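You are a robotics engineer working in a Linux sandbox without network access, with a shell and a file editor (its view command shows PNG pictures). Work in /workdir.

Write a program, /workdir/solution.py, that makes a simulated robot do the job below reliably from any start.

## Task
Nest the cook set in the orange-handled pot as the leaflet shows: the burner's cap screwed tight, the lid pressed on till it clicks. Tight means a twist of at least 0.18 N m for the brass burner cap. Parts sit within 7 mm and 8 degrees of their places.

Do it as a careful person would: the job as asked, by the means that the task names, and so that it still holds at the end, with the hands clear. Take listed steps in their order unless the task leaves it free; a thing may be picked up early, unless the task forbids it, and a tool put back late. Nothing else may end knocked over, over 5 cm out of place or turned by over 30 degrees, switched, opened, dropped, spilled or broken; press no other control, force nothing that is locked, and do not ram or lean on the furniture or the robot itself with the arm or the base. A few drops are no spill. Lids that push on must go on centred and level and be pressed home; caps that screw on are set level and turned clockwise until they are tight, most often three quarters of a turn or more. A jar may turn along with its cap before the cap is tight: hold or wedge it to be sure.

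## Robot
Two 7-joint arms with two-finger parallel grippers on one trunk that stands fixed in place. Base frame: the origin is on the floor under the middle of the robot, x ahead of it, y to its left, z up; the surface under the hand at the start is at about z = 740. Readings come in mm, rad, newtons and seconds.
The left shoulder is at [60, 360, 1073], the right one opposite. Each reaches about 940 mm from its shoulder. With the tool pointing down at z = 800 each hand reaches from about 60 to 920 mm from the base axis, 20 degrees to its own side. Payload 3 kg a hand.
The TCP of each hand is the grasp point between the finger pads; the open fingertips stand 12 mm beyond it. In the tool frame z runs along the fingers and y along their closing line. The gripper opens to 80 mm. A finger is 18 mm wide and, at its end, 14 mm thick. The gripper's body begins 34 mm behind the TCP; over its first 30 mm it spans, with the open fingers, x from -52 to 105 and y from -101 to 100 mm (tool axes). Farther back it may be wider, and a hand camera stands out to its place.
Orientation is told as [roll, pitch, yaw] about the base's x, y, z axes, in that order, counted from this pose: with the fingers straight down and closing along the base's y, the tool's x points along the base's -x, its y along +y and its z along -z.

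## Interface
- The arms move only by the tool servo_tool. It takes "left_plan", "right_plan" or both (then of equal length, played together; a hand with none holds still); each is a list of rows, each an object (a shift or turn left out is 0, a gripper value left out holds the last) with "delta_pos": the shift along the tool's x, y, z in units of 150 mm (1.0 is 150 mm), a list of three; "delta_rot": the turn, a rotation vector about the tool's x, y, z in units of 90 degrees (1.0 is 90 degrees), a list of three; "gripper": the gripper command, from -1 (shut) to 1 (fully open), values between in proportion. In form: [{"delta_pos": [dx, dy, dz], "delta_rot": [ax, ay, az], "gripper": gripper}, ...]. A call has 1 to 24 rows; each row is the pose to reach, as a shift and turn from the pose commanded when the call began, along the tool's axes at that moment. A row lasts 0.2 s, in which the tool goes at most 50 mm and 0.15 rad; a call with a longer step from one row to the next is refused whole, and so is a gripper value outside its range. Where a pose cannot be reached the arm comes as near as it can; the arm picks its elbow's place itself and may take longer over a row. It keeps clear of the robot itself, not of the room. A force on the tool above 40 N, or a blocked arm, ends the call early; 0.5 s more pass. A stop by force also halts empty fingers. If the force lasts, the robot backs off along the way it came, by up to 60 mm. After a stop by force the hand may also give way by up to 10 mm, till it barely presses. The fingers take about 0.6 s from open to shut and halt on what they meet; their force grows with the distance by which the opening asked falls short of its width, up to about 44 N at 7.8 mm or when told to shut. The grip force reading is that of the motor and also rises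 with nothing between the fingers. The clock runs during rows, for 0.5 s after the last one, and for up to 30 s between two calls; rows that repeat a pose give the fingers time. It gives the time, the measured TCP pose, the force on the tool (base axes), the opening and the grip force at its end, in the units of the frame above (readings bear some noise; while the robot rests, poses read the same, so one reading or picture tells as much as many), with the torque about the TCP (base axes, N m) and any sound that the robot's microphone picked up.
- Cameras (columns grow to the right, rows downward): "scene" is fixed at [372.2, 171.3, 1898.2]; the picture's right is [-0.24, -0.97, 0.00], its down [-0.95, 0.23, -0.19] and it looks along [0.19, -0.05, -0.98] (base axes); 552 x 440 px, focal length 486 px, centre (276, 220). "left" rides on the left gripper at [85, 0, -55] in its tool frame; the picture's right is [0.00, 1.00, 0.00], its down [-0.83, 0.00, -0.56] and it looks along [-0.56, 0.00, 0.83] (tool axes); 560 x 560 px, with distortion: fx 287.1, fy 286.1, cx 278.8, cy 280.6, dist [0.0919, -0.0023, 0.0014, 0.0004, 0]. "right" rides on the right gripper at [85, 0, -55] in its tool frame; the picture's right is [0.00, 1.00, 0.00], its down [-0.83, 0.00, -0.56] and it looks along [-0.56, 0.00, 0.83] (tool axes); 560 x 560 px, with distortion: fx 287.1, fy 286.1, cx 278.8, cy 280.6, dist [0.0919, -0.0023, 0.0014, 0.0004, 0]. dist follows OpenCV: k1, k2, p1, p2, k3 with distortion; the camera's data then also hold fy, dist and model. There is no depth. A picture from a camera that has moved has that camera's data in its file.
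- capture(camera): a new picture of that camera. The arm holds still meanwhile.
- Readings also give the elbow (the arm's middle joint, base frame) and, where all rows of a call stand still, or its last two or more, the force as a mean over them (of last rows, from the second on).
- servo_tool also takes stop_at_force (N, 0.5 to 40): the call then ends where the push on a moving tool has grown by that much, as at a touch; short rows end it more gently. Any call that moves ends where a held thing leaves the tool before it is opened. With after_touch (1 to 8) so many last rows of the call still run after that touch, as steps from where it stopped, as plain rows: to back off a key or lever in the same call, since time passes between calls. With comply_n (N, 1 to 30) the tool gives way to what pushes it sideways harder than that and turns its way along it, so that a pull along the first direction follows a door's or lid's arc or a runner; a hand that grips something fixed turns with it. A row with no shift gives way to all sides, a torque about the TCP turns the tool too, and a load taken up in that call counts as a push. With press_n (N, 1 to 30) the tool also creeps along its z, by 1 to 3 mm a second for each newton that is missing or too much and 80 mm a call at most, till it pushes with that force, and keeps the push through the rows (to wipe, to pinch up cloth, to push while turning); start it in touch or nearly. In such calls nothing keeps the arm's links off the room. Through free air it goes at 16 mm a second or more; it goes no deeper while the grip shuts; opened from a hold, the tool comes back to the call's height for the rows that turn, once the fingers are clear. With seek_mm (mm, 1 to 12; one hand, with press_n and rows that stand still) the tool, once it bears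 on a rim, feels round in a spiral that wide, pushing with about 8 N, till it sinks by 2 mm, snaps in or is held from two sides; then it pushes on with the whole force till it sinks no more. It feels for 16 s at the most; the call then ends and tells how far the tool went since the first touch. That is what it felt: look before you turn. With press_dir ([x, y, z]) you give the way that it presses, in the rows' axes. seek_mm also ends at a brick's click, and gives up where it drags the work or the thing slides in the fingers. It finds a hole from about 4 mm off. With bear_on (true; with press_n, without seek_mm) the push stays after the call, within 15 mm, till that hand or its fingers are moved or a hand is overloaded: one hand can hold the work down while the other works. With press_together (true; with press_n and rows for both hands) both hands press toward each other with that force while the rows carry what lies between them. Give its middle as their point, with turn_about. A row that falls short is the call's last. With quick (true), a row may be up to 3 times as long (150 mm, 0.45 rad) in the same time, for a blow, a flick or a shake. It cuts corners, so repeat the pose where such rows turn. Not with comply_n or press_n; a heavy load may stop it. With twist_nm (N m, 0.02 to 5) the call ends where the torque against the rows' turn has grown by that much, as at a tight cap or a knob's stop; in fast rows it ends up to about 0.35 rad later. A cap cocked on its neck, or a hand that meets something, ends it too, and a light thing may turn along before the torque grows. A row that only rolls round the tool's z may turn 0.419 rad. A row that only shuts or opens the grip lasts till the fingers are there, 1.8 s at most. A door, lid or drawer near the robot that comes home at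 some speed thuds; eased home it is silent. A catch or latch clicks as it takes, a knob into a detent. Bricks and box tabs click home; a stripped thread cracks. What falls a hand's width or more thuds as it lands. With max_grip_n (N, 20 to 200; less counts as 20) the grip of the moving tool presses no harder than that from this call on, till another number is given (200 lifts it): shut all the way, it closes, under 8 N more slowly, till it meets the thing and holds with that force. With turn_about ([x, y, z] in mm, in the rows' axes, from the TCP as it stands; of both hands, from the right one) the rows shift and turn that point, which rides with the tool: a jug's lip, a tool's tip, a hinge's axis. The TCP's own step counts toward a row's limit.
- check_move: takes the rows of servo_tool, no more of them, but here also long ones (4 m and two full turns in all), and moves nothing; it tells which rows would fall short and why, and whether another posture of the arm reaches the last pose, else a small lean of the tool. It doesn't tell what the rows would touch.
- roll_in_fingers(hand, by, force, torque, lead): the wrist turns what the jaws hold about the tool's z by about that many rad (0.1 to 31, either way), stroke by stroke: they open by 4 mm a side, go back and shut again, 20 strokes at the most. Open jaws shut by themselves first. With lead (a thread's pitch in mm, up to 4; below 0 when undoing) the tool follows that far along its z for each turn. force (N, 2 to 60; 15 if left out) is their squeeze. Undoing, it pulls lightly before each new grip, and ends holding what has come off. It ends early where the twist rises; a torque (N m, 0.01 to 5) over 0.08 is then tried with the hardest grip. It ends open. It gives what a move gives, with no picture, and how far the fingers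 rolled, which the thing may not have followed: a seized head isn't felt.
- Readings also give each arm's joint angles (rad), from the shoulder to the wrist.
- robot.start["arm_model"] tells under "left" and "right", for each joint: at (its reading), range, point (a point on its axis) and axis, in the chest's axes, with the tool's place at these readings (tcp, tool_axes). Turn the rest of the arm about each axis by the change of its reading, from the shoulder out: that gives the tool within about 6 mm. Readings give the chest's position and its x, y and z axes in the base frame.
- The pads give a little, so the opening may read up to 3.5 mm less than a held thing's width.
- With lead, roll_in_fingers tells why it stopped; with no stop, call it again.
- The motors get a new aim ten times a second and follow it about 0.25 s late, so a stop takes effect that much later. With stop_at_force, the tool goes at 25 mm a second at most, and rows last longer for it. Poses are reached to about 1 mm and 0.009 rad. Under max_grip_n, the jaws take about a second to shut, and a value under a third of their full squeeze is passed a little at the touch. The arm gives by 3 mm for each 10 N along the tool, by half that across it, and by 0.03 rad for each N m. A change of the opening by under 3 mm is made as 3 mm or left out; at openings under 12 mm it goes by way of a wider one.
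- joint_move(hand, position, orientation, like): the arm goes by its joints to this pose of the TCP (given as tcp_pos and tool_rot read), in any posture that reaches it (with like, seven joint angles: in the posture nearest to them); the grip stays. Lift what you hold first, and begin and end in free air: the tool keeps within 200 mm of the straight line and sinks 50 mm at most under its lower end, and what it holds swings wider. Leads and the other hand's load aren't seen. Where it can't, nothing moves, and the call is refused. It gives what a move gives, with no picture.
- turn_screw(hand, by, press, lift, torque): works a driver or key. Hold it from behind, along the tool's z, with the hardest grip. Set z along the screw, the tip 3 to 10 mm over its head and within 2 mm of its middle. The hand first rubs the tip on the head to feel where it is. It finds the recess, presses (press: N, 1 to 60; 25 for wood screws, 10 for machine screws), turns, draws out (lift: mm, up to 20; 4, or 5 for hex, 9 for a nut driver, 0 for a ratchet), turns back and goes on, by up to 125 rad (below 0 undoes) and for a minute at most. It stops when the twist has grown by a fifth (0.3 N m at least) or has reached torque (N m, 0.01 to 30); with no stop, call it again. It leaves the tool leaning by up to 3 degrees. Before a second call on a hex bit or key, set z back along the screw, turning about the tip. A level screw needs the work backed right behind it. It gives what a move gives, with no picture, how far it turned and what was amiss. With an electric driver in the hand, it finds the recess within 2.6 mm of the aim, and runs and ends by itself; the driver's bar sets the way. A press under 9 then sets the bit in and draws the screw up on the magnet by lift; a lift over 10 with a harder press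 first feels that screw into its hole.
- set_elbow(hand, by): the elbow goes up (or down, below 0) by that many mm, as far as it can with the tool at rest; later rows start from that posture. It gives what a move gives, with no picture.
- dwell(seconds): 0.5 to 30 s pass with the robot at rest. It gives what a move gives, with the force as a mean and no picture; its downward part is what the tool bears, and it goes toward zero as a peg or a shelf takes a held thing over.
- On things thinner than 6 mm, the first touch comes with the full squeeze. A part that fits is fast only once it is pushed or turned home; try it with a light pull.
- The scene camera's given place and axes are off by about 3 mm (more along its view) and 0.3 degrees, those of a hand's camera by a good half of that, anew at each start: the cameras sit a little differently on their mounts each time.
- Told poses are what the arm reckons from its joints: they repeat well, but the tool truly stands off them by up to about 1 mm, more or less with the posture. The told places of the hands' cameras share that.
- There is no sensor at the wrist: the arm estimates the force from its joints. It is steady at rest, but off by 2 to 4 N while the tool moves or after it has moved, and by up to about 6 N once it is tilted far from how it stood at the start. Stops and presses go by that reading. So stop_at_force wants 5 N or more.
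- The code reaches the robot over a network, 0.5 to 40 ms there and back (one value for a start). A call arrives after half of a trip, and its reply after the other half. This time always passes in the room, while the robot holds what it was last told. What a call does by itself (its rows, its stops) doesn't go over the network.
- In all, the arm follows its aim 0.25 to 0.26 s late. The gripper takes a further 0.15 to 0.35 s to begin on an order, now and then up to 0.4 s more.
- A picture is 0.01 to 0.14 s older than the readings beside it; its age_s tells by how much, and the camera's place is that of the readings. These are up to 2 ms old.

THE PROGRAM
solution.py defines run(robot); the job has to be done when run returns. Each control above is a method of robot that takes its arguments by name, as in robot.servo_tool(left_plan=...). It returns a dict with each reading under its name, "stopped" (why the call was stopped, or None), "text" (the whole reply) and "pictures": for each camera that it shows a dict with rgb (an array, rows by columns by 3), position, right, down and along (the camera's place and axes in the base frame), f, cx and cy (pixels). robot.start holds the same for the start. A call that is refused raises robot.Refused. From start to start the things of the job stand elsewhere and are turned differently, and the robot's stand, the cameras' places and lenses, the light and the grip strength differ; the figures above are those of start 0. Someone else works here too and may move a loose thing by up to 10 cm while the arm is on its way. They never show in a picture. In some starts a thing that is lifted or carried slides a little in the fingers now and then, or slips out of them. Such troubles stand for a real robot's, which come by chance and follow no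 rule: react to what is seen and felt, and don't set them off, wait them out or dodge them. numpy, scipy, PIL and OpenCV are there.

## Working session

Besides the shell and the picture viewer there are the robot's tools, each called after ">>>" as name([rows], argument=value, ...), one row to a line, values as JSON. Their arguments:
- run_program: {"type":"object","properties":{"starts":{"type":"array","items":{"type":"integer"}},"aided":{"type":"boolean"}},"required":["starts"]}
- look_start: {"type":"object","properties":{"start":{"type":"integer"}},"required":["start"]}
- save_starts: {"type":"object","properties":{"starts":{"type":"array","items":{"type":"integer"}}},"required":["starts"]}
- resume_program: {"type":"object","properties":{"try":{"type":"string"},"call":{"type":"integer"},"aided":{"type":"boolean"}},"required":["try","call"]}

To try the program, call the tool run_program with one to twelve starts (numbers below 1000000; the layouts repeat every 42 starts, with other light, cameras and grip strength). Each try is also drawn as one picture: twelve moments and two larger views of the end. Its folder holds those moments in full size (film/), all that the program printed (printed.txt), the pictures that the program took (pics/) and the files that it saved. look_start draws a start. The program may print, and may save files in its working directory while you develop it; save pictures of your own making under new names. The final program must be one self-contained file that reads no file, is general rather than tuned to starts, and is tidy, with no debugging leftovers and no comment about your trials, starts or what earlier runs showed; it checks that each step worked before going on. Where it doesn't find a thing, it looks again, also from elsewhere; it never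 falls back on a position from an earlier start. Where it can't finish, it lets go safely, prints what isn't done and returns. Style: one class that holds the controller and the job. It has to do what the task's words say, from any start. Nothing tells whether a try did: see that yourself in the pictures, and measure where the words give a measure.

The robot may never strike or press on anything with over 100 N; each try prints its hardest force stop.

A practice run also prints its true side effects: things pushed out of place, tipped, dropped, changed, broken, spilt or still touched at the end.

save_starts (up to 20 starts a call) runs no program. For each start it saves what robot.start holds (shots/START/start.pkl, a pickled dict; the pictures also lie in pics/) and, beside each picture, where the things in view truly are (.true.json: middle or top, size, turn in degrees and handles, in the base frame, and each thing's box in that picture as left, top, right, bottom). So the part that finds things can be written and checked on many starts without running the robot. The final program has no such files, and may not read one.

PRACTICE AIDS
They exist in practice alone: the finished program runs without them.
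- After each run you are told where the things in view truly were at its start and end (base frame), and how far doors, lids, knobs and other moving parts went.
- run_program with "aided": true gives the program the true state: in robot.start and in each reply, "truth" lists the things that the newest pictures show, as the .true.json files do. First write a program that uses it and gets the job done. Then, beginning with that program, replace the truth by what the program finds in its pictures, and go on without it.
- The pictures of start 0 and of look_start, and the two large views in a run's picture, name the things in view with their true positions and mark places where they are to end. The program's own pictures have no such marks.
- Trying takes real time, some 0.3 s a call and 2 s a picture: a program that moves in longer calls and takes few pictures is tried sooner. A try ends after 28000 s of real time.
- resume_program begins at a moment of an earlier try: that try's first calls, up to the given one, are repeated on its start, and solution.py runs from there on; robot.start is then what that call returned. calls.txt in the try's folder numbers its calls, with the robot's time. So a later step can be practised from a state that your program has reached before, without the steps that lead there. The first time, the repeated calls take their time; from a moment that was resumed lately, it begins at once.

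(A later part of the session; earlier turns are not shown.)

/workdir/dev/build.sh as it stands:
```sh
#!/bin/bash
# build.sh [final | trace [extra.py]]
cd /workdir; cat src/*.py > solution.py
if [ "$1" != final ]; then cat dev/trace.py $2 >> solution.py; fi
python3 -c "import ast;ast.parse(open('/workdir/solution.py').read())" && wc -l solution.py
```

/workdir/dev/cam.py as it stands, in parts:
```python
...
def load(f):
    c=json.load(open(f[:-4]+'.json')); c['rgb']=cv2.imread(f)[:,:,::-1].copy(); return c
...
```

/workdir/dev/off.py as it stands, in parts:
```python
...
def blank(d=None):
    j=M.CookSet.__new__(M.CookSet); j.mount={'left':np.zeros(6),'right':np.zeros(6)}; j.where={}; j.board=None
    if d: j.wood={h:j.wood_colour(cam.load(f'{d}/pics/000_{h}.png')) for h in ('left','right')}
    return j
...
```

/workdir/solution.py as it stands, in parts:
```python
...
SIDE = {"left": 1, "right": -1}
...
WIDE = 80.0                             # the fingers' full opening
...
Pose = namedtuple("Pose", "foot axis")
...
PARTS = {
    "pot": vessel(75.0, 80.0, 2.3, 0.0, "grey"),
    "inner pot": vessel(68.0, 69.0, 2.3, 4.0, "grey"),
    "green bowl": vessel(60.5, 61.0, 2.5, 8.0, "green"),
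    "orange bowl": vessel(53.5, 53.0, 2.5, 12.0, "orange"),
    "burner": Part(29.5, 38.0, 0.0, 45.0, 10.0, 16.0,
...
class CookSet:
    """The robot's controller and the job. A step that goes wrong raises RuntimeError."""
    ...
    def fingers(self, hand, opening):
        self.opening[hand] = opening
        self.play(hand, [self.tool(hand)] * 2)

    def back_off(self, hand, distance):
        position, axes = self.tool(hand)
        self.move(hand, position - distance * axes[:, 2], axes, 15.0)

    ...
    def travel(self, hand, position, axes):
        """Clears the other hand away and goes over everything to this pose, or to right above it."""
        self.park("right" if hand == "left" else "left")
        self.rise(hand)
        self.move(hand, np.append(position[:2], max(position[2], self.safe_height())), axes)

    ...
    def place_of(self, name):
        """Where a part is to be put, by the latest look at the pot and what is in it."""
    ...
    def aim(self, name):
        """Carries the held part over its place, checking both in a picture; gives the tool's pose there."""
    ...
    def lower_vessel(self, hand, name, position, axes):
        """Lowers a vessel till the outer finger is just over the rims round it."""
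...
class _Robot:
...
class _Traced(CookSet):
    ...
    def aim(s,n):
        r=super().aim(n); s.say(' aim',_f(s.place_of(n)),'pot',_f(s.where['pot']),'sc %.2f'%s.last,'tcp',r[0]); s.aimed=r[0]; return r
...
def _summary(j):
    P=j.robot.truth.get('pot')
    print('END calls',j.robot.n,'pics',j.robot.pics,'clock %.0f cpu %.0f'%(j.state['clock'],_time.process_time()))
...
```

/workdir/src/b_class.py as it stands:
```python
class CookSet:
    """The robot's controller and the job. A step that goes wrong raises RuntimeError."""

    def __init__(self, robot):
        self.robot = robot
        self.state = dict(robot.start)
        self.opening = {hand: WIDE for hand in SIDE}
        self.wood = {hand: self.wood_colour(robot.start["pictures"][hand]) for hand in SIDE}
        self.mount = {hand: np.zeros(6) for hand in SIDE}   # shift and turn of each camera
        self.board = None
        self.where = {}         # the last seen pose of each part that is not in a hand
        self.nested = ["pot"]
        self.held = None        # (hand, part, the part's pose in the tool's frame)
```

```bash
cd /workdir && cat runs/019_start32/printed.txt | cut -c1-220 | head -250
```

```text
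[18 26s] survey {'pot': '[638.1 -10.  755. ] t0.0', 'inner pot': '[573.8 187.4 755. ] t0.0', 'green bowl': '[ 553.6 -182.   755. ] t0.0', 'orange bowl': '[703.  362.5 755. ] t0.0', 'burner': '[786.   27.2 755. ] t0.0', '
[20 40s]  locate pot [640.3  -7.6 755. ] t0.0 off 3.2 sc 0.60 err [1.8 2.4 0. ] T0
[20 40s] GRIP pot right yaw 1.41 side 1 slant 0.00 True 0.3
[22 45s]  locate pot [637.9 -11.9 755. ] t0.0 off 4.9 sc 0.76 err [-0.6 -1.9  0. ] T0
Trouble: the pot sits badly in the fingers
[30 54s]  load pot was [  0.2 -74.3  82.5] t0.3 now [ -4.2 -68.4  82.9] t0.3 sc 0.53 gap 2.6 err [-3.4  2.6  1. ] T1
[30 54s]  spot [638. -12. 755.] from [638.  -11.5 862.4]
   [33] stop: stopped in row 11 (right hand): the force on the tool changed by as much as was asked; the commanded pose now  | heard None 
[33 64s]  release at [571.4   0.6 837.5] F [-0.9 -1.2  1.2] gap 2.6
[53 95s] survey {'inner pot': '[573.6 187.6 755. ] t0.0', 'green bowl': '[ 554.  -181.8  755. ] t0.0', 'orange bowl': '[702.8 362.5 755. ] t0.0', 'burner': '[786.3  26.8 755. ] t0.0', 'cap': '[ 734.9 -216.5  755. ] t0.0'
[55 106s]  locate pot [644.2 -12.9 755. ] t0.0 off 3.7 sc 0.64 err [1.7 2.4 0. ] T0
[55 106s] GRIP pot right yaw 1.40 side 1 slant 0.00 True 0.3
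[57 111s]  locate pot [641.3 -17.2 755. ] t0.0 off 5.2 sc 0.81 err [-1.2 -1.9  0. ] T0
[64 120s]  load pot was [  0.2 -74.   82.4] t0.2 now [ -0.7 -71.3  80.6] t0.9 sc 0.63 gap 3.3 err [-1.2 -1.8  2.5] T1
[64 120s]  spot [638. -20. 755.] from [640.8 -17.9 861.8]
   [67] stop: stopped in row 10 (right hand): the force on the tool changed by as much as was asked; the commanded pose now  | heard None 
[67 129s]  release at [569.3  -1.1 837.4] F [-1.8 -0.5  3. ] gap 3.3
[71 134s]  locate pot [639.8 -17.6 755. ] t0.0 off 3.0 sc 0.84 err [-0.6 -0.   0. ] T0
[74 145s]  locate pot [641.  -18.8 755. ] t0.0 off 1.7 sc 0.71 err [ 0.5 -1.2  0. ] T0
[80 155s] calib left [0.2 0.8 0.7] [0.3 0.2 0.2] [640.3 -18.6 755. ] t0.0 err [-0.2 -1.   0. ] T0
[84 167s]  locate pot [640.5 -17.  755. ] t0.0 off 1.6 sc 0.72 err [0.  0.5 0. ] T0
[90 176s] calib right [-0.4 -0.5  3. ] [0.2 0.2 0.1] [640.8 -17.2 755. ] t0.0 err [0.3 0.4 0. ] T0
[90 176s] GRIP inner pot left yaw -1.19 side -1 slant 0.00 True 0.3
[94 187s]  locate inner pot [571.7 188.8 755. ] t0.0 off 2.3 sc 0.76 err [-1.3 -0.2 -0.5] T0
[96 188s]  locate inner pot [571.7 189.  755. ] t0.0 off 0.2 sc 0.77 err [-1.3  0.  -0.5] T0
[102 199s]  load inner pot was [-0.2 67.2 71.2] t0.1 now [-0.7 64.8 72.2] t0.5 sc 0.75 gap 2.2 err [0.1 0.3 0.4] T1
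[102 199s]  aim [640.7 -18.7 759. ] t0.0 pot [640.7 -18.7 755. ] t0.0 sc 0.82 tcp [576.9 -32.1 830.9]
[105 207s]  release at [576.7 -32.2 849.6] F [-2.2  0.2 -2.5] gap 2.2
[109 212s] SEAT inner pot [-1.7 -0.1  0. ] sc 0.82 err [ 0.5 -1.3 -0.5] T0
[109 212s] GRIP green bowl right yaw 1.21 side 1 slant 0.00 True 0.3
[112 220s]  locate green bowl [ 552.8 -184.5  755. ] t0.0 off 2.9 sc 0.87 err [-0.2 -2.5 -0.5] T0
[114 222s]  locate green bowl [ 552.8 -184.2  755. ] t0.0 off 0.2 sc 0.86 err [-0.2 -2.2 -0.5] T0
[120 232s]  load green bowl was [  0.4 -58.8  63.2] t0.3 now [  1.8 -58.1  63.9] t0.5 sc 0.82 gap 3.7 err [-0.4 -1.1 -1.2] T0
[120 232s]  aim [638.9 -19.2 763. ] t0.0 pot [639.7 -19.1 755. ] t0.0 sc 0.83 tcp [582.6  -3.  826.6]
[123 240s]  release at [582.6  -3.3 848.9] F [-0.5  0.3  1.6] gap 3.7
[127 245s] SEAT green bowl [-1.1  0.9  0. ] sc 0.88 err [-1.4 -1.6  0.5] T0
[127 245s] GRIP orange bowl left yaw -0.86 side -1 slant 0.00 True 0.4
[130 253s]  locate orange bowl [702.7 364.9 755. ] t0.0 off 2.4 sc 0.86 err [-0.3  0.9 -0.5] T0
[132 254s]  locate orange bowl [701.8 363.9 755. ] t0.0 off 1.3 sc 0.84 err [-1.2 -0.1 -0.5] T0
[138 266s]  load orange bowl was [-0.6 52.8 55.4] t0.5 now [-0.6 50.4 54.4] t1.3 sc 0.85 gap 3.3 err [-0.7  0.7  1.4] T0
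[138 266s]  aim [639.7 -17.2 767. ] t0.0 pot [640.2 -17.7 755. ] t0.0 sc 0.88 tcp [590.2 -28.2 821.2]
[140 272s]  release at [590.2 -28.2 848.6] F [-1.6 -0.8 -1.7] gap 3.3
[144 276s]  locate pot [640.2 -19.2 755. ] t0.0 off 1.5 sc 0.92 err [-0.2 -1.6  0. ] T0
[144 276s] SEAT orange bowl [-0.2  2.5  0. ] sc 0.93 err [0.  0.3 0.5] T0
[144 276s] GRIP burner left yaw -3.41 side 1 slant 0.15 False 1.8
[146 282s]  locate burner [786.6  28.5 755. ] t0.0 off 1.7 sc 0.90 err [ 0.6 -0.5  0. ] T0
[148 283s]  locate burner [786.7  28.5 755. ] t0.0 off 0.1 sc 0.91 err [ 0.7 -0.5  0. ] T0
[153 292s]  load burner was [-4.8  1.  40.7] t8.3 now [-4.8  0.5 39.6] t9.2 sc 0.86 gap 45.5 err [ 0.8 -0.6  1.3] T0
[153 292s]  spot [702. 132. 755.] from [786.5  28.  865.2]
   [156] stop: stopped in row 10 (left hand): the force on the tool changed by as much as was asked; the commanded pose now l | heard None 
[156 303s]  release at [701.4 130.8 796.4] F [-1.8 -1.5  0.1] gap 45.5
[158 306s] GRIP burner left yaw -2.11 side 1 slant 0.00 True 0.7
[161 308s]  locate burner [701.8 131.3 755. ] t0.0 off 0.7 sc 0.86 err [-0.2  0.3  0. ] T0
[163 310s]  locate burner [702.  131.5 755. ] t0.0 off 0.2 sc 0.86 err [-0.   0.5  0. ] T0
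[169 320s]  load burner was [-0.5 -0.7 40.5] t0.2 now [-0.2  0.2 39.6] t0.8 sc 0.90 gap 45.5 err [0.2 0.1 1.2] T0
[169 320s]  aim [639.8 -17.9 771. ] t0.0 pot [639.9 -19.1 755. ] t0.0 sc 0.88 tcp [639.5 -18.1 810.6]
   [172] stop: stopped in row 15 (left hand): the force on the tool changed by as much as was asked; the commanded pose now l | heard None 
[172 329s]  release at [640.3 -18.1 811.2] F [-2.5 -0.5 -0.4] gap 45.5
[177 334s] SEAT burner [-0.2  0.8  0. ] sc 0.92 err [ 0.5 -0.4  0. ] T0
[177 334s] GRIP cap right yaw 0.92 side 1 slant 0.00 True 0.4
[180 343s]  locate cap [ 734.5 -217.4  755. ] t0.0 off 1.0 sc 0.87 err [ 0.5 -0.4  0.5] T0
[182 344s]  locate cap [ 733.8 -217.8  755. ] t0.0 off 0.8 sc 0.87 err [-0.2 -0.8  0.5] T0
[188 355s]  load cap was [-0.1 -0.8 15.8] t0.2 now [ 0.3 -0.3 15. ] t1.0 sc 0.73 gap 52.9 err [-0.7 -1.5  0.5] T0
[188 355s]  aim [639.  -18.7 805. ] t0.0 pot [639.5 -17.7 755. ] t0.0 sc 0.93 tcp [639.  -18.1 820. ]
   [191] stop: stopped in row 13 (right hand): the force on the tool changed by as much as was asked; the commanded pose now  | heard None 
[191 362s]  release at [639.3 -18.  821.9] F [-0.6 -1.1  0.7] gap 52.9
[196 367s] SEAT cap [-0.9  1.5  0. ] sc 0.86 err [-0.4 -0.4 -0.5] T0
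[198 368s] SEAT cap [-0.7  1.5  0. ] sc 0.83 err [ 0.  -0.3 -0.5] T0
[205 383s]   bear 22.097165719374715 [639.5 -17.2 821.3] -> [-0.4  0.1 -1. ] F [ 0.4 -2.3 18.2]
[206 384s]   bear 5.797784015142209 [639.1 -17.1 820.3] -> [-0.8 -0.1 -0.3] F [ 0.8 -1.7 22.2]
[207 389s]   twist 2.50/2.50 False [638.3 -17.3 819. ] F [-0.4  0.  21.3] Tz -0.03 gap 52.9
[208 393s]   twist 2.50/2.50 False [639.  -17.  818.4] F [-3.4  1.9 20.4] Tz -0.09 gap 52.9
[209 395s]   bear -27.894949734516924 [639.  -17.  818.4] -> [ 0.8 -0.8  0.7] F [-1.7 -0.2  2.1]
[219 417s]   bear 21.797226662711672 [639.  -17.4 819.4] -> [ 0.   0.  -0.8] F [-0.7 -1.9 18.6]
[220 418s]   bear 5.38887066928833 [639.  -17.4 818.6] -> [-0.4  0.  -0.2] F [-0.2 -1.4 22.4]
[221 423s]   twist 2.50/2.50 False [638.6 -17.3 817.4] F [-1.9 -1.3 22.8] Tz 0.00 gap 53.3
[222 428s]   twist 2.50/2.50 False [638.7 -16.9 816.6] F [-3.5 -0.6 18.7] Tz -0.28 gap 53.3
[223 430s]   bear -27.186097332000003 [638.7 -16.9 816.6] -> [ 1.2 -0.7  0.7] F [-2.4 -0.2  0.1]
[233 452s]   bear 22.70429671955203 [640.  -17.6 816.7] -> [-1.1  0.1 -0.8] F [-2.7  0.7 18.6]
[234 454s]   bear 5.3890624840235475 [638.9 -17.5 815.9] -> [-0.5 -0.1 -0.2] F [-2.1  1.  22.6]
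   [235] stop: stopped in row 5 (right hand): the torque grew by the amount asked; the commanded pose is now the measured one | heard None 
[235 455s]   twist 0.47/2.50 True [638.4 -17.5 816.1] F [-2.7 -1.8  3.5] Tz -0.01 gap 53.3
[236 458s]   bear 20.476587318626176 [638.4 -17.5 816.1] -> [-0.6  0.  -0.6] F [-1.7 -2.  18.6]
[237 459s]   bear 5.368027556950462 [637.8 -17.5 815.5] -> [-0.3 -0.2 -0.2] F [-1.7 -0.8 22. ]
[238 461s]   twist 0.70/0.70 False [637.5 -17.9 814.9] F [-4.1 -1.  22.8] Tz 0.00 gap 53.3
[239 465s]   twist 2.50/2.50 False [637.5 -17.9 813.8] F [-1.3  1.7 18.9] Tz 0.05 gap 53.3
[240 468s]   twist 1.33/1.33 False [637.4 -18.2 813.4] F [-0.6  1.8 19.3] Tz -0.16 gap 53.3
[241 470s]   bear -25.84461487557664 [637.4 -18.2 813.4] -> [0.8 0.  0.6] F [-2.3  0.9  2.7]
[251 492s]   bear 22.400173627478885 [640.4 -18.3 813.7] -> [-1.5  0.3 -0.9] F [-0.9  0.5 15.3]
[252 494s]   bear 8.695801648279375 [638.9 -18.  812.8] -> [-0.5  0.  -0.3] F [-1.6  0.6 22.9]
   [253] stop: stopped in row 8 (right hand): the torque grew by the amount asked; the commanded pose is now the measured one | heard None 
[253 496s]   twist 0.91/2.50 True [638.7 -18.2 812.9] F [-1.8 -0.4  2.8] Tz -0.24 gap 53.3
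[254 498s]   bear 21.188554898292132 [638.7 -18.2 812.9] -> [-0.5  0.4 -0.3] F [-0.6 -0.7 17.8]
[255 499s]   bear 6.191609761595714 [638.2 -17.8 812.6] -> [-0.5  0.  -0.3] F [-0.5 -0.5 23.3]
   [256] stop: stopped in row 3 (right hand): the torque grew by the amount asked; the commanded pose is now the measured one | heard None 
[256 500s]   twist 0.11/0.70 True [638.3 -17.7 813. ] F [-4.9 -1.2  8.5] Tz -0.07 gap 53.3
[257 502s]   bear 15.459962424749978 [638.3 -17.7 813. ] -> [-0.3 -0.4 -0.4] F [-3.3 -0.7 18.7]
[258 503s]   bear 5.256729540784132 [638.  -18.1 812.6] -> [-0.3  0.1 -0.2] F [-3.  -1.4 22.8]
[259 506s]   twist 0.69/0.70 False [638.  -19.2 812.4] F [ 0.5 -3.  20.5] Tz -0.14 gap 53.3
   [260] stop: stopped in row 3 (right hand): the torque grew by the amount asked; the commanded pose is now the measured one | heard None 
[260 507s]   twist 0.31/2.50 True [637.9 -19.  812.8] F [-2.4  0.8  3.6] Tz -0.16 gap 53.3
[261 509s]   bear 20.386714749424915 [637.9 -19.  812.8] -> [ 0.   0.1 -0.5] F [-1.5 -0.1 18.8]
[262 510s]   bear 5.178567527810493 [637.9 -18.9 812.3] -> [ 0.  -0.1 -0.4] F [-1.9  0.3 21.7]
[263 512s]   twist 0.70/0.70 False [638.1 -19.4 811.9] F [-3.5  0.1 25.6] Tz -0.06 gap 53.3
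   [264] stop: stopped in row 6 (right hand): the torque grew by the amount asked; the commanded pose is now the measured one | heard None 
[264 515s]   twist 0.69/2.28 True [639.4 -20.3 812.6] F [-3.1 -0.6  6.4] Tz -0.14 gap 53.3
[265 517s]   bear 17.511556081679327 [639.4 -20.3 812.6] -> [-0.1 -0.1 -0.4] F [-2.1 -0.1 18.4]
[266 518s]   bear 5.536624796308406 [639.3 -20.4 812.2] -> [-0.2  0.3 -0.2] F [-2.4 -0.8 22.4]
   [267] stop: stopped in row 3 (right hand): the torque grew by the amount asked; the commanded pose is now the measured one | heard None 
[267 519s]   twist 0.10/0.70 True [640.6 -20.8 812.7] F [-2.4  1.   6. ] Tz -0.31 gap 53.3
[268 521s]   bear 17.918259685245417 [640.6 -20.8 812.7] -> [-0.1 -0.1 -0.6] F [-1.8  1.  18.8]
[269 523s]   bear 5.143667739128144 [640.5 -20.9 812.1] -> [-0.2  0.1 -0.1] F [-1.3  0.4 22.4]
   [270] stop: stopped in row 2 (right hand): the torque grew by the amount asked; the commanded pose is now the measured one | heard None 
[270 523s]   twist 0.06/0.70 True [641.3 -21.4 812.7] F [-1.9  0.2  6.3] Tz -0.21 gap 53.3
[276 531s]  locate pot [640.3 -17.3 755. ] t0.0 off 1.7 sc 0.93 err [-0.1  0.3  0. ] T0
[276 531s] SEAT cap [ 1.2 -0.7  0. ] sc 0.87 err [ 1.5  1.  -3.5] T0
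[276 531s] GRIP ring left yaw -0.68 side 1 slant 0.00 True 0.5
[279 540s]  locate ring [782.8 157.5 755. ] t0.0 off 1.6 sc 0.72 err [-0.2 -0.5  0. ] T0
[281 542s]  locate ring [782.6 157.7 755. ] t0.0 off 0.4 sc 0.74 err [-0.4 -0.3  0. ] T0
[287 553s]  load ring was [-0.3  0.3 15.4] t0.3 now [ 0.4 -0.7 14.1] t0.2 sc 0.78 gap 60.7 err [-0.6  0.4  1.4] T0
[287 553s]  aim [640.9 -20.4 803. ] t0.0 pot [639.8 -18.6 755. ] t0.0 sc 0.73 tcp [641.6 -20.4 817.1]
   [290] stop: stopped in row 13 (left hand): the force on the tool changed by as much as was asked; the commanded pose now l | heard None 
   [291] stop:  | heard None clock: 576.8
left_tcp_pos: [640.9, -20.6, 818.0]
left_tool_rot: [0.005, 0.0, -1.051]
left_force: [-2.9, 0.7, 7.0]
left_mean force: [-2.31, -0.44, 6.34]
left_ft_torque: [0.09, -0.16, -0.1]
left_finger_gap: 60.7
left_gripper_force: 40.4
left_joint angles: [0.243, 0.822, 0.401, 1.585, -0.41, 0.815, -0.237]
left_elbow: [327.0, 261.1, 1232.0]
right_tcp_pos: [430.3, -438.6, 1092.3]
right_tool_rot: [-0.0
[291 577s]  release at [640.9 -20.6 818. ] F [-2.9  0.7  7. ] gap 60.7
[296 582s] SEAT ring [ 0.4 -2.   0. ] sc 0.89 err [-0.4 -1.3  0. ] T0
[296 582s] GRIP windshield left yaw -0.85 side -1 slant 0.00 True 0.3
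[298 586s]  locate windshield [550.1 366.4 755. ] t0.0 off 2.0 sc 0.87 err [ 0.1 -0.6  0. ] T0
[300 588s]  locate windshield [549.7 366.6 755. ] t0.0 off 0.4 sc 0.89 err [-0.3 -0.4  0. ] T0
[306 599s]  load windshield was [ 0.1 44.6 50.8] t0.3 now [-0.5 43.1 49.5] t1.0 sc 0.78 gap 2.2 err [-1.3 -0.1  0.9] T0
[306 599s]  aim [639.4 -16.3 771. ] t0.0 pot [639.5 -17.5 755. ] t0.0 sc 0.85 tcp [596.3 -25.  819.8]
[309 607s]  release at [596.1 -24.5 841.4] F [-1.5 -0.3 -0.9] gap 2.2
[313 611s]  locate pot [639.9 -19.  755. ] t0.0 off 1.5 sc 0.91 err [-0.6 -1.4  0. ] T0
[313 611s] SEAT windshield [ 2.1  4.5 -0. ] sc 0.91 err [-0.  -0.5  0. ] T0
[313 611s] GRIP lid right yaw 0.67 side 1 slant 0.00 True 0.4
[316 620s]  locate lid [ 785.1 -388.1  755. ] t0.0 off 1.2 sc 0.86 err [ 0.1 -0.1  0. ] T0
[318 621s]  locate lid [ 785. -388.  755.] t0.0 off 0.1 sc 0.87 err [ 0. -0.  0.] T0
[324 633s]  load lid was [-0.3 -0.1 25.8] t0.3 now [ 0.   0.  25.5] t0.2 sc 0.73 gap 22.9 err [-0.6 -0.7 -0.3] T0
[324 633s]  aim [640.2 -17.7 830. ] t0.0 pot [640.2 -17.7 755. ] t0.0 sc 0.80 tcp [640.3 -17.6 855.5]
   [327] stop: stopped in row 14 (right hand): the force on the tool changed by as much as was asked; the commanded pose now  | heard None 
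[328 641s]   bear 12.595055722633022 [640.3 -17.6 856. ] -> [-0.3  0.1 -0.1] F [-1.2 -2.5 11.8]
[329 642s]   bear 4.194576271620383 [640.  -17.5 855.9] -> [-0.1  0.1 -0.3] F [-0.6 -2.  15.1]
   [330] stop:  | heard snap 
[330 644s]   bear 6.893558490888802 [639.9 -17.4 855.6] -> [ 0.  -0.4 -0.8] F [-0.2 -2.  18. ]
[331 645s]   bear 3.991619603042775 [639.9 -17.8 854.8] -> [-0.1  0.   0. ] F [-0.8 -1.9 19.7]
[332 647s]   bear -27.674810088184984 [639.8 -17.8 854.8] -> [-0.1  0.2  0. ] F [-2.6 -1.4  0. ]
[332 647s]  release at [639.7 -17.6 854.8] F [-2.6 -1.4  0. ] gap 22.9
[336 651s] SEAT lid [ 0.9  0.1 -0. ] sc 0.86 err [-0.7 -0.   1. ] T0
The cook set is nested, the cap tight and the lid home.
END calls 337 pics 71 clock 656 cpu 38
```

```bash
cd /workdir && python3 - <<'E'
import json,numpy as np
log=json.load(open('runs/019_start32/log.json'))
for i,e in enumerate(log):
    if e['call']>165:
        t=e['truth']; print(i,e['call'],e['hand'],' '.join('%s(%.0f,%.0f,%.0f|%d)'%(n[:3],*t[n][0],t[n][1]) for n in ['pot','inner pot','green bowl','orange bowl','burner','cap','ring','windshield'] if n in t))
E
ls runs/019_start32 runs/019_start32/film; tail -50 runs/019_start32/calls.txt | cut -c1-200
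```

```text
51 169 left pot(640,-18,795|0) inn(638,-18,793|0) gre(639,-15,793|0) ora(640,-17,793|0) bur(626,-54,880|0) cap(734,-217,761|0) rin(783,158,761|0) win(550,367,779|0)
52 177 left pot(640,-18,795|0) inn(638,-18,793|0) gre(639,-15,793|0) ora(640,-17,793|0) bur(639,-18,790|0) cap(734,-217,761|0) rin(783,158,761|0) win(550,367,779|0)
53 180 right pot(640,-18,795|0) inn(638,-18,793|0) gre(639,-15,793|0) ora(640,-17,793|0) bur(639,-18,790|0) cap(734,-217,761|0) rin(783,158,761|0) win(550,367,779|0)
54 182 right pot(640,-18,795|0) inn(638,-18,793|0) gre(639,-15,793|0) ora(640,-17,793|0) bur(639,-18,790|0) cap(734,-217,761|0) rin(783,158,761|0) win(550,367,779|0)
55 188 right pot(640,-18,795|0) inn(638,-18,793|0) gre(639,-15,793|0) ora(640,-17,793|0) bur(639,-18,790|0) cap(660,15,869|0) rin(783,158,761|0) win(550,367,779|0)
56 196 right pot(640,-18,795|0) inn(638,-18,793|0) gre(639,-15,793|0) ora(640,-17,793|0) bur(639,-17,790|0) cap(639,-17,812|0) rin(783,158,761|0) win(550,367,779|0)
57 198 right pot(640,-18,795|0) inn(638,-18,793|0) gre(639,-15,793|0) ora(640,-17,793|0) bur(639,-17,790|0) cap(639,-17,812|0) rin(783,158,761|0) win(550,367,779|0)
58 276 right pot(640,-18,795|0) inn(637,-17,793|0) gre(637,-15,793|0) ora(637,-19,793|0) bur(640,-19,790|0) cap(640,-19,807|0) rin(783,158,761|0) win(550,367,779|0)
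59 279 left pot(640,-18,795|0) inn(637,-17,793|0) gre(637,-15,793|0) ora(637,-19,793|0) bur(640,-19,790|0) cap(640,-19,807|0) rin(783,158,761|0) win(550,367,779|0)
60 281 left pot(640,-18,795|0) inn(637,-17,793|0) gre(637,-15,793|0) ora(637,-19,793|0) bur(640,-19,790|0) cap(640,-19,807|0) rin(783,158,761|0) win(550,367,779|0)
61 287 left pot(640,-18,795|0) inn(637,-17,793|0) gre(637,-15,793|0) ora(637,-19,793|0) bur(640,-19,790|0) cap(640,-19,807|0) rin(660,-51,869|0) win(550,367,779|0)
62 296 left pot(640,-18,795|0) inn(638,-17,793|0) gre(638,-16,793|0) ora(637,-15,793|0) bur(641,-20,790|0) cap(641,-20,807|0) rin(641,-20,809|0) win(550,367,779|0)
63 298 left pot(640,-18,795|0) inn(638,-17,793|0) gre(638,-16,793|0) ora(637,-15,793|0) bur(641,-20,790|0) cap(641,-20,807|0) rin(641,-20,809|0) win(550,367,779|0)
64 300 left pot(640,-18,795|0) inn(638,-17,793|0) gre(638,-16,793|0) ora(637,-15,793|0) bur(641,-20,790|0) cap(641,-20,807|0) rin(641,-20,809|0) win(550,367,779|0)
65 306 left pot(640,-18,795|0) inn(638,-17,793|0) gre(638,-16,793|0) ora(637,-15,793|0) bur(641,-20,790|0) cap(641,-20,807|0) rin(641,-20,809|0) win(694,-45,885|0)
66 313 left pot(640,-18,795|0) inn(638,-17,793|0) gre(641,-15,793|0) ora(644,-15,793|0) bur(647,-20,790|0) cap(647,-20,807|0) rin(647,-20,809|0) win(642,-14,795|0)
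67 316 right pot(640,-18,795|0) inn(638,-17,793|0) gre(641,-15,793|0) ora(644,-15,793|0) bur(647,-20,790|0) cap(647,-20,807|0) rin(647,-20,809|0) win(642,-14,795|0)
68 318 right pot(640,-18,795|0) inn(638,-17,793|0) gre(641,-15,793|0) ora(644,-15,793|0) bur(647,-20,790|0) cap(647,-20,807|0) rin(647,-20,809|0) win(642,-14,795|0)
69 324 right pot(640,-18,795|0) inn(638,-17,793|0) gre(641,-15,793|0) ora(644,-15,793|0) bur(647,-20,790|0) cap(647,-20,807|0) rin(647,-20,809|0) win(642,-14,795|0)
70 336 right pot(641,-17,795|0) inn(638,-17,793|0) gre(641,-15,793|0) ora(644,-14,793|0) bur(647,-19,790|0) cap(647,-19,807|0) rin(648,-20,809|0) win(643,-13,795|0)
runs/019_start32:
calls.txt
film
film.png
log.json
pics
printed.txt
solution.py

runs/019_start32/film:
00_0s.png
01_24s.png
02_57s.png
03_93s.png
04_127s.png
05_167s.png
06_210s.png
07_265s.png
08_339s.png
09_447s.png
10_554s.png
11_656s.png
288 553.9 s servo_tool
289 556.6 s servo_tool
290 559.7 s servo_tool
291 576.8 s servo_tool
292 578.6 s servo_tool
293 580.1 s servo_tool
294 581.2 s servo_tool
295 582.3 s servo_tool
296 582.3 s capture
297 586.5 s servo_tool
298 586.5 s capture
299 587.7 s servo_tool
300 587.7 s capture
301 589.4 s servo_tool
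302 591.7 s servo_tool
303 593.0 s servo_tool
304 595.3 s servo_tool
305 599.3 s servo_tool
306 599.3 s capture
307 600.7 s servo_tool
308 606.0 s servo_tool
309 606.8 s servo_tool
310 607.9 s servo_tool
311 609.4 s servo_tool
312 610.7 s servo_tool
313 610.8 s capture
314 616.1 s servo_tool
315 620.0 s servo_tool
316 620.0 s capture
317 621.2 s servo_tool
318 621.3 s capture
319 622.7 s servo_tool
320 625.5 s servo_tool
321 627.0 s servo_tool
322 629.3 s servo_tool
323 633.2 s servo_tool
324 633.3 s capture
325 634.5 s servo_tool
326 636.0 s servo_tool
327 639.4 s servo_tool
328 641.1 s servo_tool
329 642.4 s servo_tool
330 643.7 s servo_tool
331 644.9 s servo_tool
332 647.2 s servo_tool
333 648.3 s servo_tool
334 649.8 s servo_tool
335 650.9 s servo_tool
336 651.0 s capture
337 655.8 s servo_tool
```

```bash
cd /workdir && cat runs/019_start10/printed.txt | cut -c1-200 | grep -v "^\(left\|right\)_" | sed -n 1,200p
```

```text
[18 25s] survey {'pot': '[585.6   5.7 747.6] t8.8', 'inner pot': '[657.8 203.  755. ] t0.0', 'green bowl': '[ 711.7 -187.6  755. ] t0.0', 'orange bowl': '[915.1 344.7 755. ] t0.0', 'burner': '[749.5  
[21 43s]  locate pot [585.    6.6 750.2] t9.9 off 2.9 sc 0.85 err [ 0.4  0.8 -1.4] T9
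[21 43s] GRIP pot left yaw -1.61 side -1 slant 0.00 True 0.3
[30 57s]  load pot was [ 0.  74.1 82.5] t0.1 now [ 1.6 69.4 81.5] t0.5 sc 0.50 gap 4.1 err [-2.2  2.2  1.6] T8
[30 57s]  spot [510.  12. 740.] from [582.7   8.3 873.9]
   [33] stop: stopped in row 11 (left hand): the force on the tool changed by as much as was asked; the commanded pose now l | heard None 
[33 66s]  release at [441.8   1.5 821.8] F [-0.4 -0.8 -2.1] gap 4.1
[38 72s]  locate pot [513.  12. 740.] t0.0 off 3.0 sc 0.82 err [-0.3  1.5  0. ] T0
[46 86s] calib left [-0.9  0.5 -1. ] [-0.1 -0.  -0. ] [513.8  11.5 740. ] t0.0 err [0.4 0.9 0. ] T0
[50 98s]  locate pot [514.1   7.6 740. ] t0.0 off 3.9 sc 0.91 err [ 0.7 -2.9  0. ] T0
[56 107s] calib right [ 1.1  2.2 -1.1] [-0.  -0.4  0. ] [513.6  10.1 740. ] t0.0 err [ 0.2 -0.5  0. ] T0
[56 107s] GRIP inner pot left yaw -1.12 side -1 slant 0.00 True 0.3
[60 118s]  locate inner pot [657.3 204.3 755. ] t0.0 off 1.5 sc 0.79 err [-0.7  0.3 -0.5] T0
[62 120s]  locate inner pot [657.1 204.4 755. ] t0.0 off 0.2 sc 0.78 err [-0.9  0.4 -0.5] T0
[68 130s]  load inner pot was [ 0.1 65.8 71.8] t0.3 now [ 0.5 64.9 73.4] t1.5 sc 0.75 gap 3.4 err [ 0.5  0.4 -0.8] T0
[68 130s]  aim [514.   11.1 744. ] t0.0 pot [514.   11.1 740. ] t0.0 sc 0.86 tcp [449.5   0.4 817. ]
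[72 140s]  release at [449.5  -0.1 833.3] F [ 0.2  0.5 -2. ] gap 3.4
[77 146s] SEAT inner pot [-1.1  0.6  0. ] sc 0.94 err [ 0.8  1.2 -0.5] T0
[77 146s] GRIP green bowl right yaw 1.12 side 1 slant 0.00 True 0.4
[80 154s]  locate green bowl [ 711.6 -184.4  755. ] t0.0 off 3.1 sc 0.88 err [-0.4 -1.4 -0.5] T0
[82 156s]  locate green bowl [ 711.6 -184.4  755. ] t0.0 off 0.1 sc 0.86 err [-0.4 -1.4 -0.5] T0
[88 166s]  load green bowl was [  0.5 -59.3  63.4] t0.3 now [  1.3 -57.6  63.8] t0.6 sc 0.76 gap 3.1 err [-0.4 -0.1  0.3] T1
[88 166s]  aim [513.3  11.  748. ] t0.0 pot [513.9  10.7 740. ] t0.0 sc 0.87 tcp [455.6  18.3 811.3]
[91 175s]  release at [455.1  18.4 833.8] F [0.2 0.5 0.3] gap 3.1
[96 181s] SEAT green bowl [ 0.3  0.2 -0. ] sc 0.86 err [ 0.9 -1.7  0.5] T0
[96 181s] GRIP orange bowl left yaw -0.73 side -1 slant -0.30 False 1.8
[99 190s]  locate orange bowl [915.6 347.  755. ] t0.0 off 2.3 sc 0.89 err [-0.4  2.  -0.5] T0
[101 192s]  locate orange bowl [915.2 346.9 755. ] t0.0 off 0.4 sc 0.90 err [-0.8  1.9 -0.5] T0
[106 200s]  load orange bowl was [15.  52.8 54.6] t17.0 now [14.4 52.9 54.1] t16.6 sc 0.83 gap 3.4 err [0.8 1.6 0.8] T0
[106 200s]  spot [806. 348. 755.] from [914.7 346.9 875.6]
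   [109] stop: stopped in row 12 (left hand): the force on the tool changed by as much as was asked; the commanded pose now l | heard None 
[109 209s]  release at [768.5 313.  811.9] F [ 0.6 -0.4 -0.1] gap 3.4
[111 212s] GRIP orange bowl left yaw -0.88 side -1 slant 0.00 True 0.4
[114 215s]  locate orange bowl [805.2 347.6 755. ] t0.0 off 0.9 sc 0.91 err [ 0.2  1.6 -0.5] T0
[116 216s]  locate orange bowl [805.3 346.  755. ] t0.0 off 1.6 sc 0.83 err [ 0.3 -0.  -0.5] T0
[122 228s]  load orange bowl was [-0.  52.  55.3] t0.1 now [ 0.5 50.5 55.4] t0.5 sc 0.85 gap 3.8 err [-0.3  0.5  0.4] T1
[122 228s]  aim [515.2  10.4 752. ] t0.0 pot [515.   10.3 740. ] t0.0 sc 0.88 tcp [465.1   2.9 807.3]
[125 237s]  release at [465.8   3.3 833.3] F [ 0.2 -0.1 -2.1] gap 3.8
[130 242s] SEAT orange bowl [-1.   1.1  0. ] sc 0.94 err [1.1 0.4 0.5] T0
[130 242s] GRIP burner right yaw 1.19 side 1 slant 0.00 True 0.8
[133 252s]  locate burner [747.8  -1.6 755. ] t0.0 off 3.6 sc 0.92 err [ 0.8 -0.6  0. ] T0
[135 254s]  locate burner [747.7  -1.7 755. ] t0.0 off 0.1 sc 0.90 err [ 0.7 -0.7  0. ] T0
[141 264s]  load burner was [ 0.  -0.2 40.5] t0.1 now [-0.2 -0.2 40.8] t0.9 sc 0.86 gap 45.7 err [ 0.5 -0.3 -0.6] T0
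[141 264s]  aim [512.7  11.1 756. ] t0.0 pot [513.3  10.6 740. ] t0.0 sc 0.88 tcp [512.6  11.6 796.8]
   [144] stop: stopped in row 15 (right hand): the force on the tool changed by as much as was asked; the commanded pose now  | heard None 
[144 274s]  release at [512.5  12.1 796.4] F [-0.8  0.1  1.4] gap 45.7
Trouble: the burner does not sit in its place
[167 306s] survey {'cap': '[846.9   1.7 755. ] t0.0', 'ring': '[845.7 150.6 755. ] t0.0', 'windshield': '[624.8 424.4 749.5] t12.6', 'lid': '[ 701.8 -382.5  755. ] t0.0', 'pot': '[514.9   9.7 740. ] t
[167 306s] GRIP burner right yaw 1.70 side 1 slant 0.00 True 2.1
Trouble: the burner is not where it was
[187 343s] survey {'cap': '[846.9   1.6 755. ] t0.0', 'ring': '[845.5 150.6 755. ] t0.0', 'windshield': '[624.4 423.8 750.2] t12.6', 'lid': '[ 701.8 -382.6  755. ] t0.0', 'pot': '[514.6   9.6 740. ] t
[187 343s] GRIP burner left yaw -1.66 side 1 slant 0.00 True 2.1
[190 358s]  locate burner [512.8  12.  756.1] t0.9 off 3.7 sc 0.90 err [0.7 0.2 0.1] T0
[192 359s]  locate burner [512.8  11.8 756. ] t1.3 off 0.3 sc 0.93 err [ 0.7  0.2 -0. ] T0
[198 369s]  load burner was [-0.1 -0.7 40.8] t0.1 now [ 0.5 -0.6 41. ] t0.5 sc 0.89 gap 45.7 err [-0.2  0.2 -0.2] T1
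[198 369s]  aim [513.6  11.7 756. ] t0.0 pot [514.1  11.2 740. ] t0.0 sc 0.89 tcp [514.3  11.6 797. ]
   [201] stop: stopped in row 15 (left hand): the force on the tool changed by as much as was asked; the commanded pose now l | heard None 
[201 378s]  release at [514.6  11.3 796.9] F [-1.   1.1 -0.7] gap 45.7
[206 383s] SEAT burner [ 0.5 -0.5  0. ] sc 0.88 err [0.2 0.1 0. ] T0
[206 383s] GRIP cap left yaw -3.41 side 1 slant 0.60 False 2.2
[209 390s]  locate cap [845.1   4.1 755. ] t0.0 off 3.0 sc 0.91 err [-0.9  1.1  0.5] T0
[211 391s]  locate cap [845.1   4.3 755. ] t0.0 off 0.1 sc 0.94 err [-0.9  1.3  0.5] T0
[216 400s]  load cap was [-6.9 -0.1 17.9] t34.4 now [-7.  -0.4 18.6] t31.9 sc 0.88 gap 53.5 err [-0.4  1.1 -0.3] T0
[216 400s]  spot [750.  44. 755.] from [845.5   4.  876.8]
   [219] stop: stopped in row 11 (left hand): the force on the tool changed by as much as was asked; the commanded pose now l | heard None 
[219 412s]  release at [747.9  40.2 774.6] F [ 0.   1.2 -1.3] gap 53.5
[221 415s] GRIP cap left yaw -1.29 side 1 slant 0.00 True 0.4
[224 420s]  locate cap [750.6  45.3 755. ] t0.0 off 1.4 sc 0.88 err [0.6 1.3 0.5] T0
[226 421s]  locate cap [750.9  45.6 755. ] t0.0 off 0.4 sc 0.89 err [0.9 1.6 0.5] T0
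[232 432s]  load cap was [ 0.1 -0.1 15.8] t0.0 now [ 0.7 -0.4 15.2] t0.7 sc 0.84 gap 53.3 err [ 0.4  1.9 -0.1] T0
[232 432s]  aim [514.5  11.  790. ] t0.0 pot [513.5  10.5 740. ] t0.0 sc 0.89 tcp [515.1  10.1 805.2]
   [235] stop: stopped in row 15 (left hand): the force on the tool changed by as much as was asked; the commanded pose now l | heard None 
[235 440s]  release at [514.8   9.9 805.5] F [-0.2 -0.4 -0.1] gap 53.3
[240 445s] SEAT cap [ 0.3 -0.2  0. ] sc 0.86 err [ 0.5  0.6 -0.5] T0
[242 446s]  locate pot [513.7  11.5 740. ] t0.0 off 1.7 sc 0.89 err [0.3 0.9 0. ] T0
[242 446s] SEAT cap [ 0.6 -2.   0. ] sc 0.86 err [ 0.2  0.5 -0.5] T0
[249 461s]   bear 23.799166502786644 [513.   11.8 806.3] -> [-0.3  0.3 -1.3] F [ 0.5  1.  16.6]
[250 463s]   bear 7.403960567717828 [512.7  12.1 805. ] -> [-0.3  0.2 -0.2] F [ 0.8  0.7 20.3]
[251 464s]   bear 3.7111123855296313 [512.4  12.3 804.8] -> [-0.1  0.  -0.2] F [ 0.8  0.7 22.7]
[252 470s]   twist 2.50/2.50 False [512.3  13.2 801.2] F [ 0.6 -0.2 20.8] Tz 0.01 gap 53.5
[253 475s]   twist 2.50/2.50 False [511.5  13.4 799.3] F [ 1.9 -0.9 19. ] Tz 0.03 gap 53.5
[254 477s]   bear -34.9142394560341 [511.5  13.4 799.3] -> [ 1.2 -0.9  4.8] F [-1.   0.3 -2.6]
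[264 500s]   bear 24.0 [513.8  12.3 803.7] -> [-0.6  0.1 -0.7] F [-0.3  0.3 15.4]
[265 501s]   bear 8.598845237892933 [513.2  12.4 803. ] -> [-0.4 -0.1 -2.1] F [ 0.4 -0.4 19.2]
[266 502s]   bear 4.805840095980155 [512.8  12.3 800.9] -> [-0.2  0.3 -0.2] F [ 0.9 -0.5 22.2]
[267 507s]   twist 2.50/2.50 False [512.9  12.9 798.1] F [-1.   1.  21.7] Tz 0.07 gap 53.5
[268 511s]   twist 2.50/2.50 False [511.6  13.4 795.8] F [-1.3  1.6 21.4] Tz 0.16 gap 53.5
[269 514s]   bear -37.40468533387309 [511.6  13.4 795.8] -> [ 2.  -0.7  5.5] F [ 0.5  0.2 -2.4]
[279 536s]   bear 24.0 [513.   12.4 801.7] -> [ 0.2  0.  -0.8] F [ 1.  -0.3 18. ]
[280 537s]   bear 6.013526616061512 [513.2  12.4 800.9] -> [-0.7  0.4 -2.6] F [-0.4  1.4 16.4]
[281 539s]   bear 7.587154930076004 [512.5  12.8 798.3] -> [-0.3  0.2 -0.2] F [-0.7  1.  20.5]
[282 543s]   twist 2.50/2.50 False [512.2  12.7 795.4] F [ 0.3 -0.7 21.6] Tz -0.07 gap 53.5
[283 549s]   twist 2.50/2.50 False [511.2  13.4 793.6] F [ 0.5  0.4 20.8] Tz 0.08 gap 53.5
[284 552s]   bear -37.600681546137515 [511.2  13.4 793.6] -> [ 1.4 -1.1  5.3] F [-1.1  0.5 -1.9]
[294 574s]   bear 24.0 [513.2  11.8 798.9] -> [-0.6  0.4 -1.3] F [ 0.8 -0.7 15.8]
[295 575s]   bear 8.203192036888064 [512.6  12.2 797.6] -> [-0.1  0.4 -2.2] F [ 0.9 -0.2 18.8]
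[296 577s]   bear 5.209766129015719 [512.5  12.6 795.4] -> [-0.2  0.  -0.2] F [ 0.9  0.7 22. ]
[297 581s]   twist 2.50/2.50 False [511.9  13.  793.7] F [-0.6 -1.  20.5] Tz 0.08 gap 53.5
   [298] stop: stopped in row 5 (left hand): the torque grew by the amount asked; the commanded pose is now the measured one | heard None 
[298 583s]   twist 0.62/2.50 True [511.2  12.3 794.6] F [-0.4 -0.1  1.5] Tz -0.03 gap 53.5
[299 585s]   bear 22.49844959892803 [511.2  12.3 794.6] -> [-0.4 -0.1 -0.9] F [ 1.7  0.1 20.6]
[300 586s]   bear 3.416358890177964 [510.8  12.2 793.7] -> [ 0.   0.2 -0.1] F [ 0.3  0.3 23.3]
   [301] stop: stopped in row 3 (left hand): the torque grew by the amount asked; the commanded pose is now the measured one | heard None 
[301 587s]   twist 0.16/0.70 True [510.4  11.7 794.2] F [-0.5 -0.4  1.5] Tz 0.03 gap 53.5
[302 589s]   bear 22.50018629932286 [510.4  11.7 794.2] -> [ 0.3  0.  -0.6] F [ 0.   0.7 22.5]
   [303] stop: stopped in row 3 (left hand): the torque grew by the amount asked; the commanded pose is now the measured one | heard None 
[303 590s]   twist 0.24/0.70 True [509.6  11.3 794.5] F [0.9 0.3 3.1] Tz 0.04 gap 53.5
[309 598s] SEAT cap [-5.9 -2.8  0. ] sc 0.80 err [-4.  -2.3 -7.3] T0
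[309 598s] GRIP ring left yaw -0.97 side 1 slant -0.30 False 1.7
[311 603s]  locate ring [844.5 151.6 755. ] t0.0 off 1.4 sc 0.87 err [0.5 0.6 0. ] T0
[313 604s]  locate ring [844.2 151.7 755. ] t0.0 off 0.4 sc 0.88 err [0.2 0.7 0. ] T0
[318 613s]  load ring was [ 2.9 -0.1 17.5] t17.0 now [ 4.   0.2 16.3] t16.5 sc 0.84 gap 60.7 err [ 0.1  1.8 -0. ] T0
[318 613s]  spot [790. 156. 755.] from [843.7 151.4 871.1]
   [321] stop: stopped in row 11 (left hand): the force on the tool changed by as much as was asked; the commanded pose now l | heard None 
[321 622s]  release at [790.5 156.8 772.4] F [-0.3  0.2 -2.1] gap 60.7
[323 624s] GRIP ring left yaw -1.13 side 1 slant 0.00 True 0.4
[326 628s]  locate ring [790.4 154.7 755. ] t0.0 off 1.3 sc 0.86 err [0.4 0.7 0. ] T0
[328 629s]  locate ring [790.2 154.7 755. ] t0.0 off 0.2 sc 0.83 err [0.2 0.7 0. ] T0
[334 640s]  load ring was [-0.5  0.  15.6] t0.2 now [ 0.4 -0.4 15.3] t0.4 sc 0.77 gap 61.0 err [ 0.4  1.  -0.4] T0
[334 640s]  aim [511.7   8.6 788. ] t0.0 pot [514.2  11.4 740. ] t0.0 sc 0.53 tcp [512.3   8.5 803.3]
   [337] stop: stopped in row 13 (left hand): the force on the tool changed by as much as was asked; the commanded pose now l | heard None 
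[337 647s]  release at [512.5   8.7 805. ] F [-0.4 -0.8 -0.5] gap 61.0
[342 652s] SEAT ring [-3.2 -4.   0. ] sc 0.90 err [0.5 0.1 0. ] T0
[342 652s] GRIP windshield left yaw -0.75 side -1 slant 0.00 True 0.3
[344 657s]  locate windshield [623.2 426.3 750.6] t14.9 off 2.8 sc 0.87 err [-0.6  1.5 -0.2] T14
[346 658s]  locate windshield [623.1 426.3 750.4] t14.6 off 0.2 sc 0.87 err [-0.6  1.6 -0.4] T14
[352 670s]  load windshield was [ 0.1 45.2 50.3] t0.4 now [ 1.7 45.  50.1] t0.4 sc 0.78 gap 2.3 err [ 0.8  1.9 -0.3] T1
[352 670s]  aim [513.6  11.9 756. ] t0.0 pot [514.1  11.4 740. ] t0.0 sc 0.89 tcp [469.5   4.2 806.4]
[355 678s]  release at [469.4   4.2 826.6] F [-0.3  1.1 -1.4] gap 2.3
[360 684s] SEAT windshield [-0.3 -1.9  0. ] sc 0.89 err [ 0.3 -0.1  0. ] T0
[360 684s] GRIP lid right yaw 0.67 side 1 slant 0.00 True 0.4
[363 692s]  locate lid [ 701.9 -381.7  755. ] t0.0 off 0.9 sc 0.87 err [0.9 0.3 0. ] T0
[365 694s]  locate lid [ 702.  -381.7  755. ] t0.0 off 0.1 sc 0.88 err [1.  0.3 0. ] T0
[371 706s]  load lid was [ 0.  -0.3 26.2] t0.0 now [ 0.4 -0.1 27.3] t0.6 sc 0.83 gap 22.9 err [ 0.7 -0.2 -1.5] T0
[371 706s]  aim [513.8  12.3 815. ] t0.0 pot [513.8  12.3 740. ] t0.0 sc 0.74 tcp [514.2  12.9 842.3]
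   [375] stop: stopped in row 14 (right hand): the force on the tool changed by as much as was asked; the commanded pose now  | heard None 
[376 716s]   bear 15.089964367464418 [514.6  12.8 841.6] -> [-0.6 -0.2 -0.2] F [ 3.4 -0.5 13.3]
   [377] stop:  | heard snap 
[377 717s]   bear 8.697020394100043 [514.   12.6 841.4] -> [-0.2 -0.3 -0.9] F [ 4.1 -0.9 19. ]
[378 718s]   bear 3.0036150776944623 [513.8  12.3 840.5] -> [0. 0. 0.] F [ 3.5 -1.6 21.2]
[379 720s]   bear -26.790599839258924 [513.8  12.3 840.5] -> [0.  0.1 0. ] F [ 2.1 -0.6 -2.3]
[379 720s]  release at [513.8  12.4 840.5] F [ 2.1 -0.6 -2.3] gap 22.9
[383 725s] SEAT lid [ 0.7  0.  -0. ] sc 0.87 err [ 0.7 -0.2  1. ] T0
The cook set is nested, the cap tight and the lid home.
END calls 384 pics 85 clock 730 cpu 37
```

```bash
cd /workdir
cat > dev/res.py <<'E'
"""res.py RUN CALL body.py : build solution.py for resuming at a capture call with the logged state."""
import sys, json, subprocess
sys.path.insert(0,'/workdir/dev')
import off
d='/workdir/runs/'+sys.argv[1]; call=int(sys.argv[2])
log=json.load(open(d+'/log.json')); e=[x for x in log if x['call']<=call][-1]
wood=e.get('wood') or {h:w.tolist() for h,w in off.blank(d).wood.items()}
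mount={h:([x['mount'] for x in log if x['hand']==h and x['call']<=call+200] or [[0]*6])[-1] for h in ('left','right')}
if 'mounts' in e: mount=e['mounts']
st=dict(e=e,wood=wood,mount=mount,call=call)
src='''
_ST=%r
def run(robot):
    r=_Robot(robot); r.n=_ST['call']; e=_ST['e']
    keep=CookSet.wood_colour; CookSet.wood_colour=lambda s,p: np.zeros(2)
    r.start=dict(robot.start,pictures={'left':None,'right':None})
    j=_Traced(r); CookSet.wood_colour=keep
    j.wood={h:np.array(w) for h,w in _ST['wood'].items()}; j.mount={h:np.array(w,float) for h,w in _ST['mount'].items()}
    j.where={n:Pose(np.array(a),np.array(b)) for n,(a,b) in e['where'].items()}; j.nested=list(e['nested'])
    j.board=e['board'] and tuple(np.array(x) for x in e['board'])
    r.truth={n:(np.array(c),t) for n,(c,t) in e['truth'].items()}
    if 'left_tcp_pos' not in j.state: j.state.update(robot.dwell(seconds=0.5))
    for h in SIDE: j.opening[h]=min(WIDE,j.state[h+'_finger_gap'])
    if e['held']: j.held=(e['hand'],e['held'][0],Pose(np.array(e['held'][1]),np.array(e['held'][2]))); j.opening[e['hand']]=0.0
    try: _body(j)
    except Exception: print(_tb.format_exc()[-1500:])
    _json.dump(j.log,open('log.json','w')); _summary(j)
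def _truth(j,tag,cam='scene'):
    j.robot.capture(camera=cam); T=j.robot.truth; P=T['pot'][0]
    print(tag,' '.join('%%s(%%.0f,%%.0f,%%.0f|%%d)'%%(n[:3],*(T[n][0]-[P[0],P[1],0]),T[n][1]) for n in PARTS if n in T and np.linalg.norm((T[n][0]-P)[:2])<60))
'''%st
open('/workdir/dev/_extra.py','w').write(src+open(sys.argv[3]).read())
subprocess.run(['/workdir/dev/build.sh','trace','dev/_extra.py'])
E
cat > dev/b1.py <<'E'
def _body(j):
    hand=j.held[0]; name='windshield'
    position,axes=j.aim(name)
    j.travel(hand,position,axes); _truth(j,'over')
    j.lower_vessel(hand,name,position,axes); _truth(j,'lowered'); _truth(j,'lowered',hand)
    j.held=None; j.where[name]=j.place_of(name)
    j.fingers(hand,13.0); _truth(j,'opened'); _truth(j,'opened',hand)
    j.back_off(hand,40.0); _truth(j,'backed'); _truth(j,'backed',hand)
E
python3 dev/res.py 019_start32 306 dev/b1.py
```

```text
1113 solution.py
```

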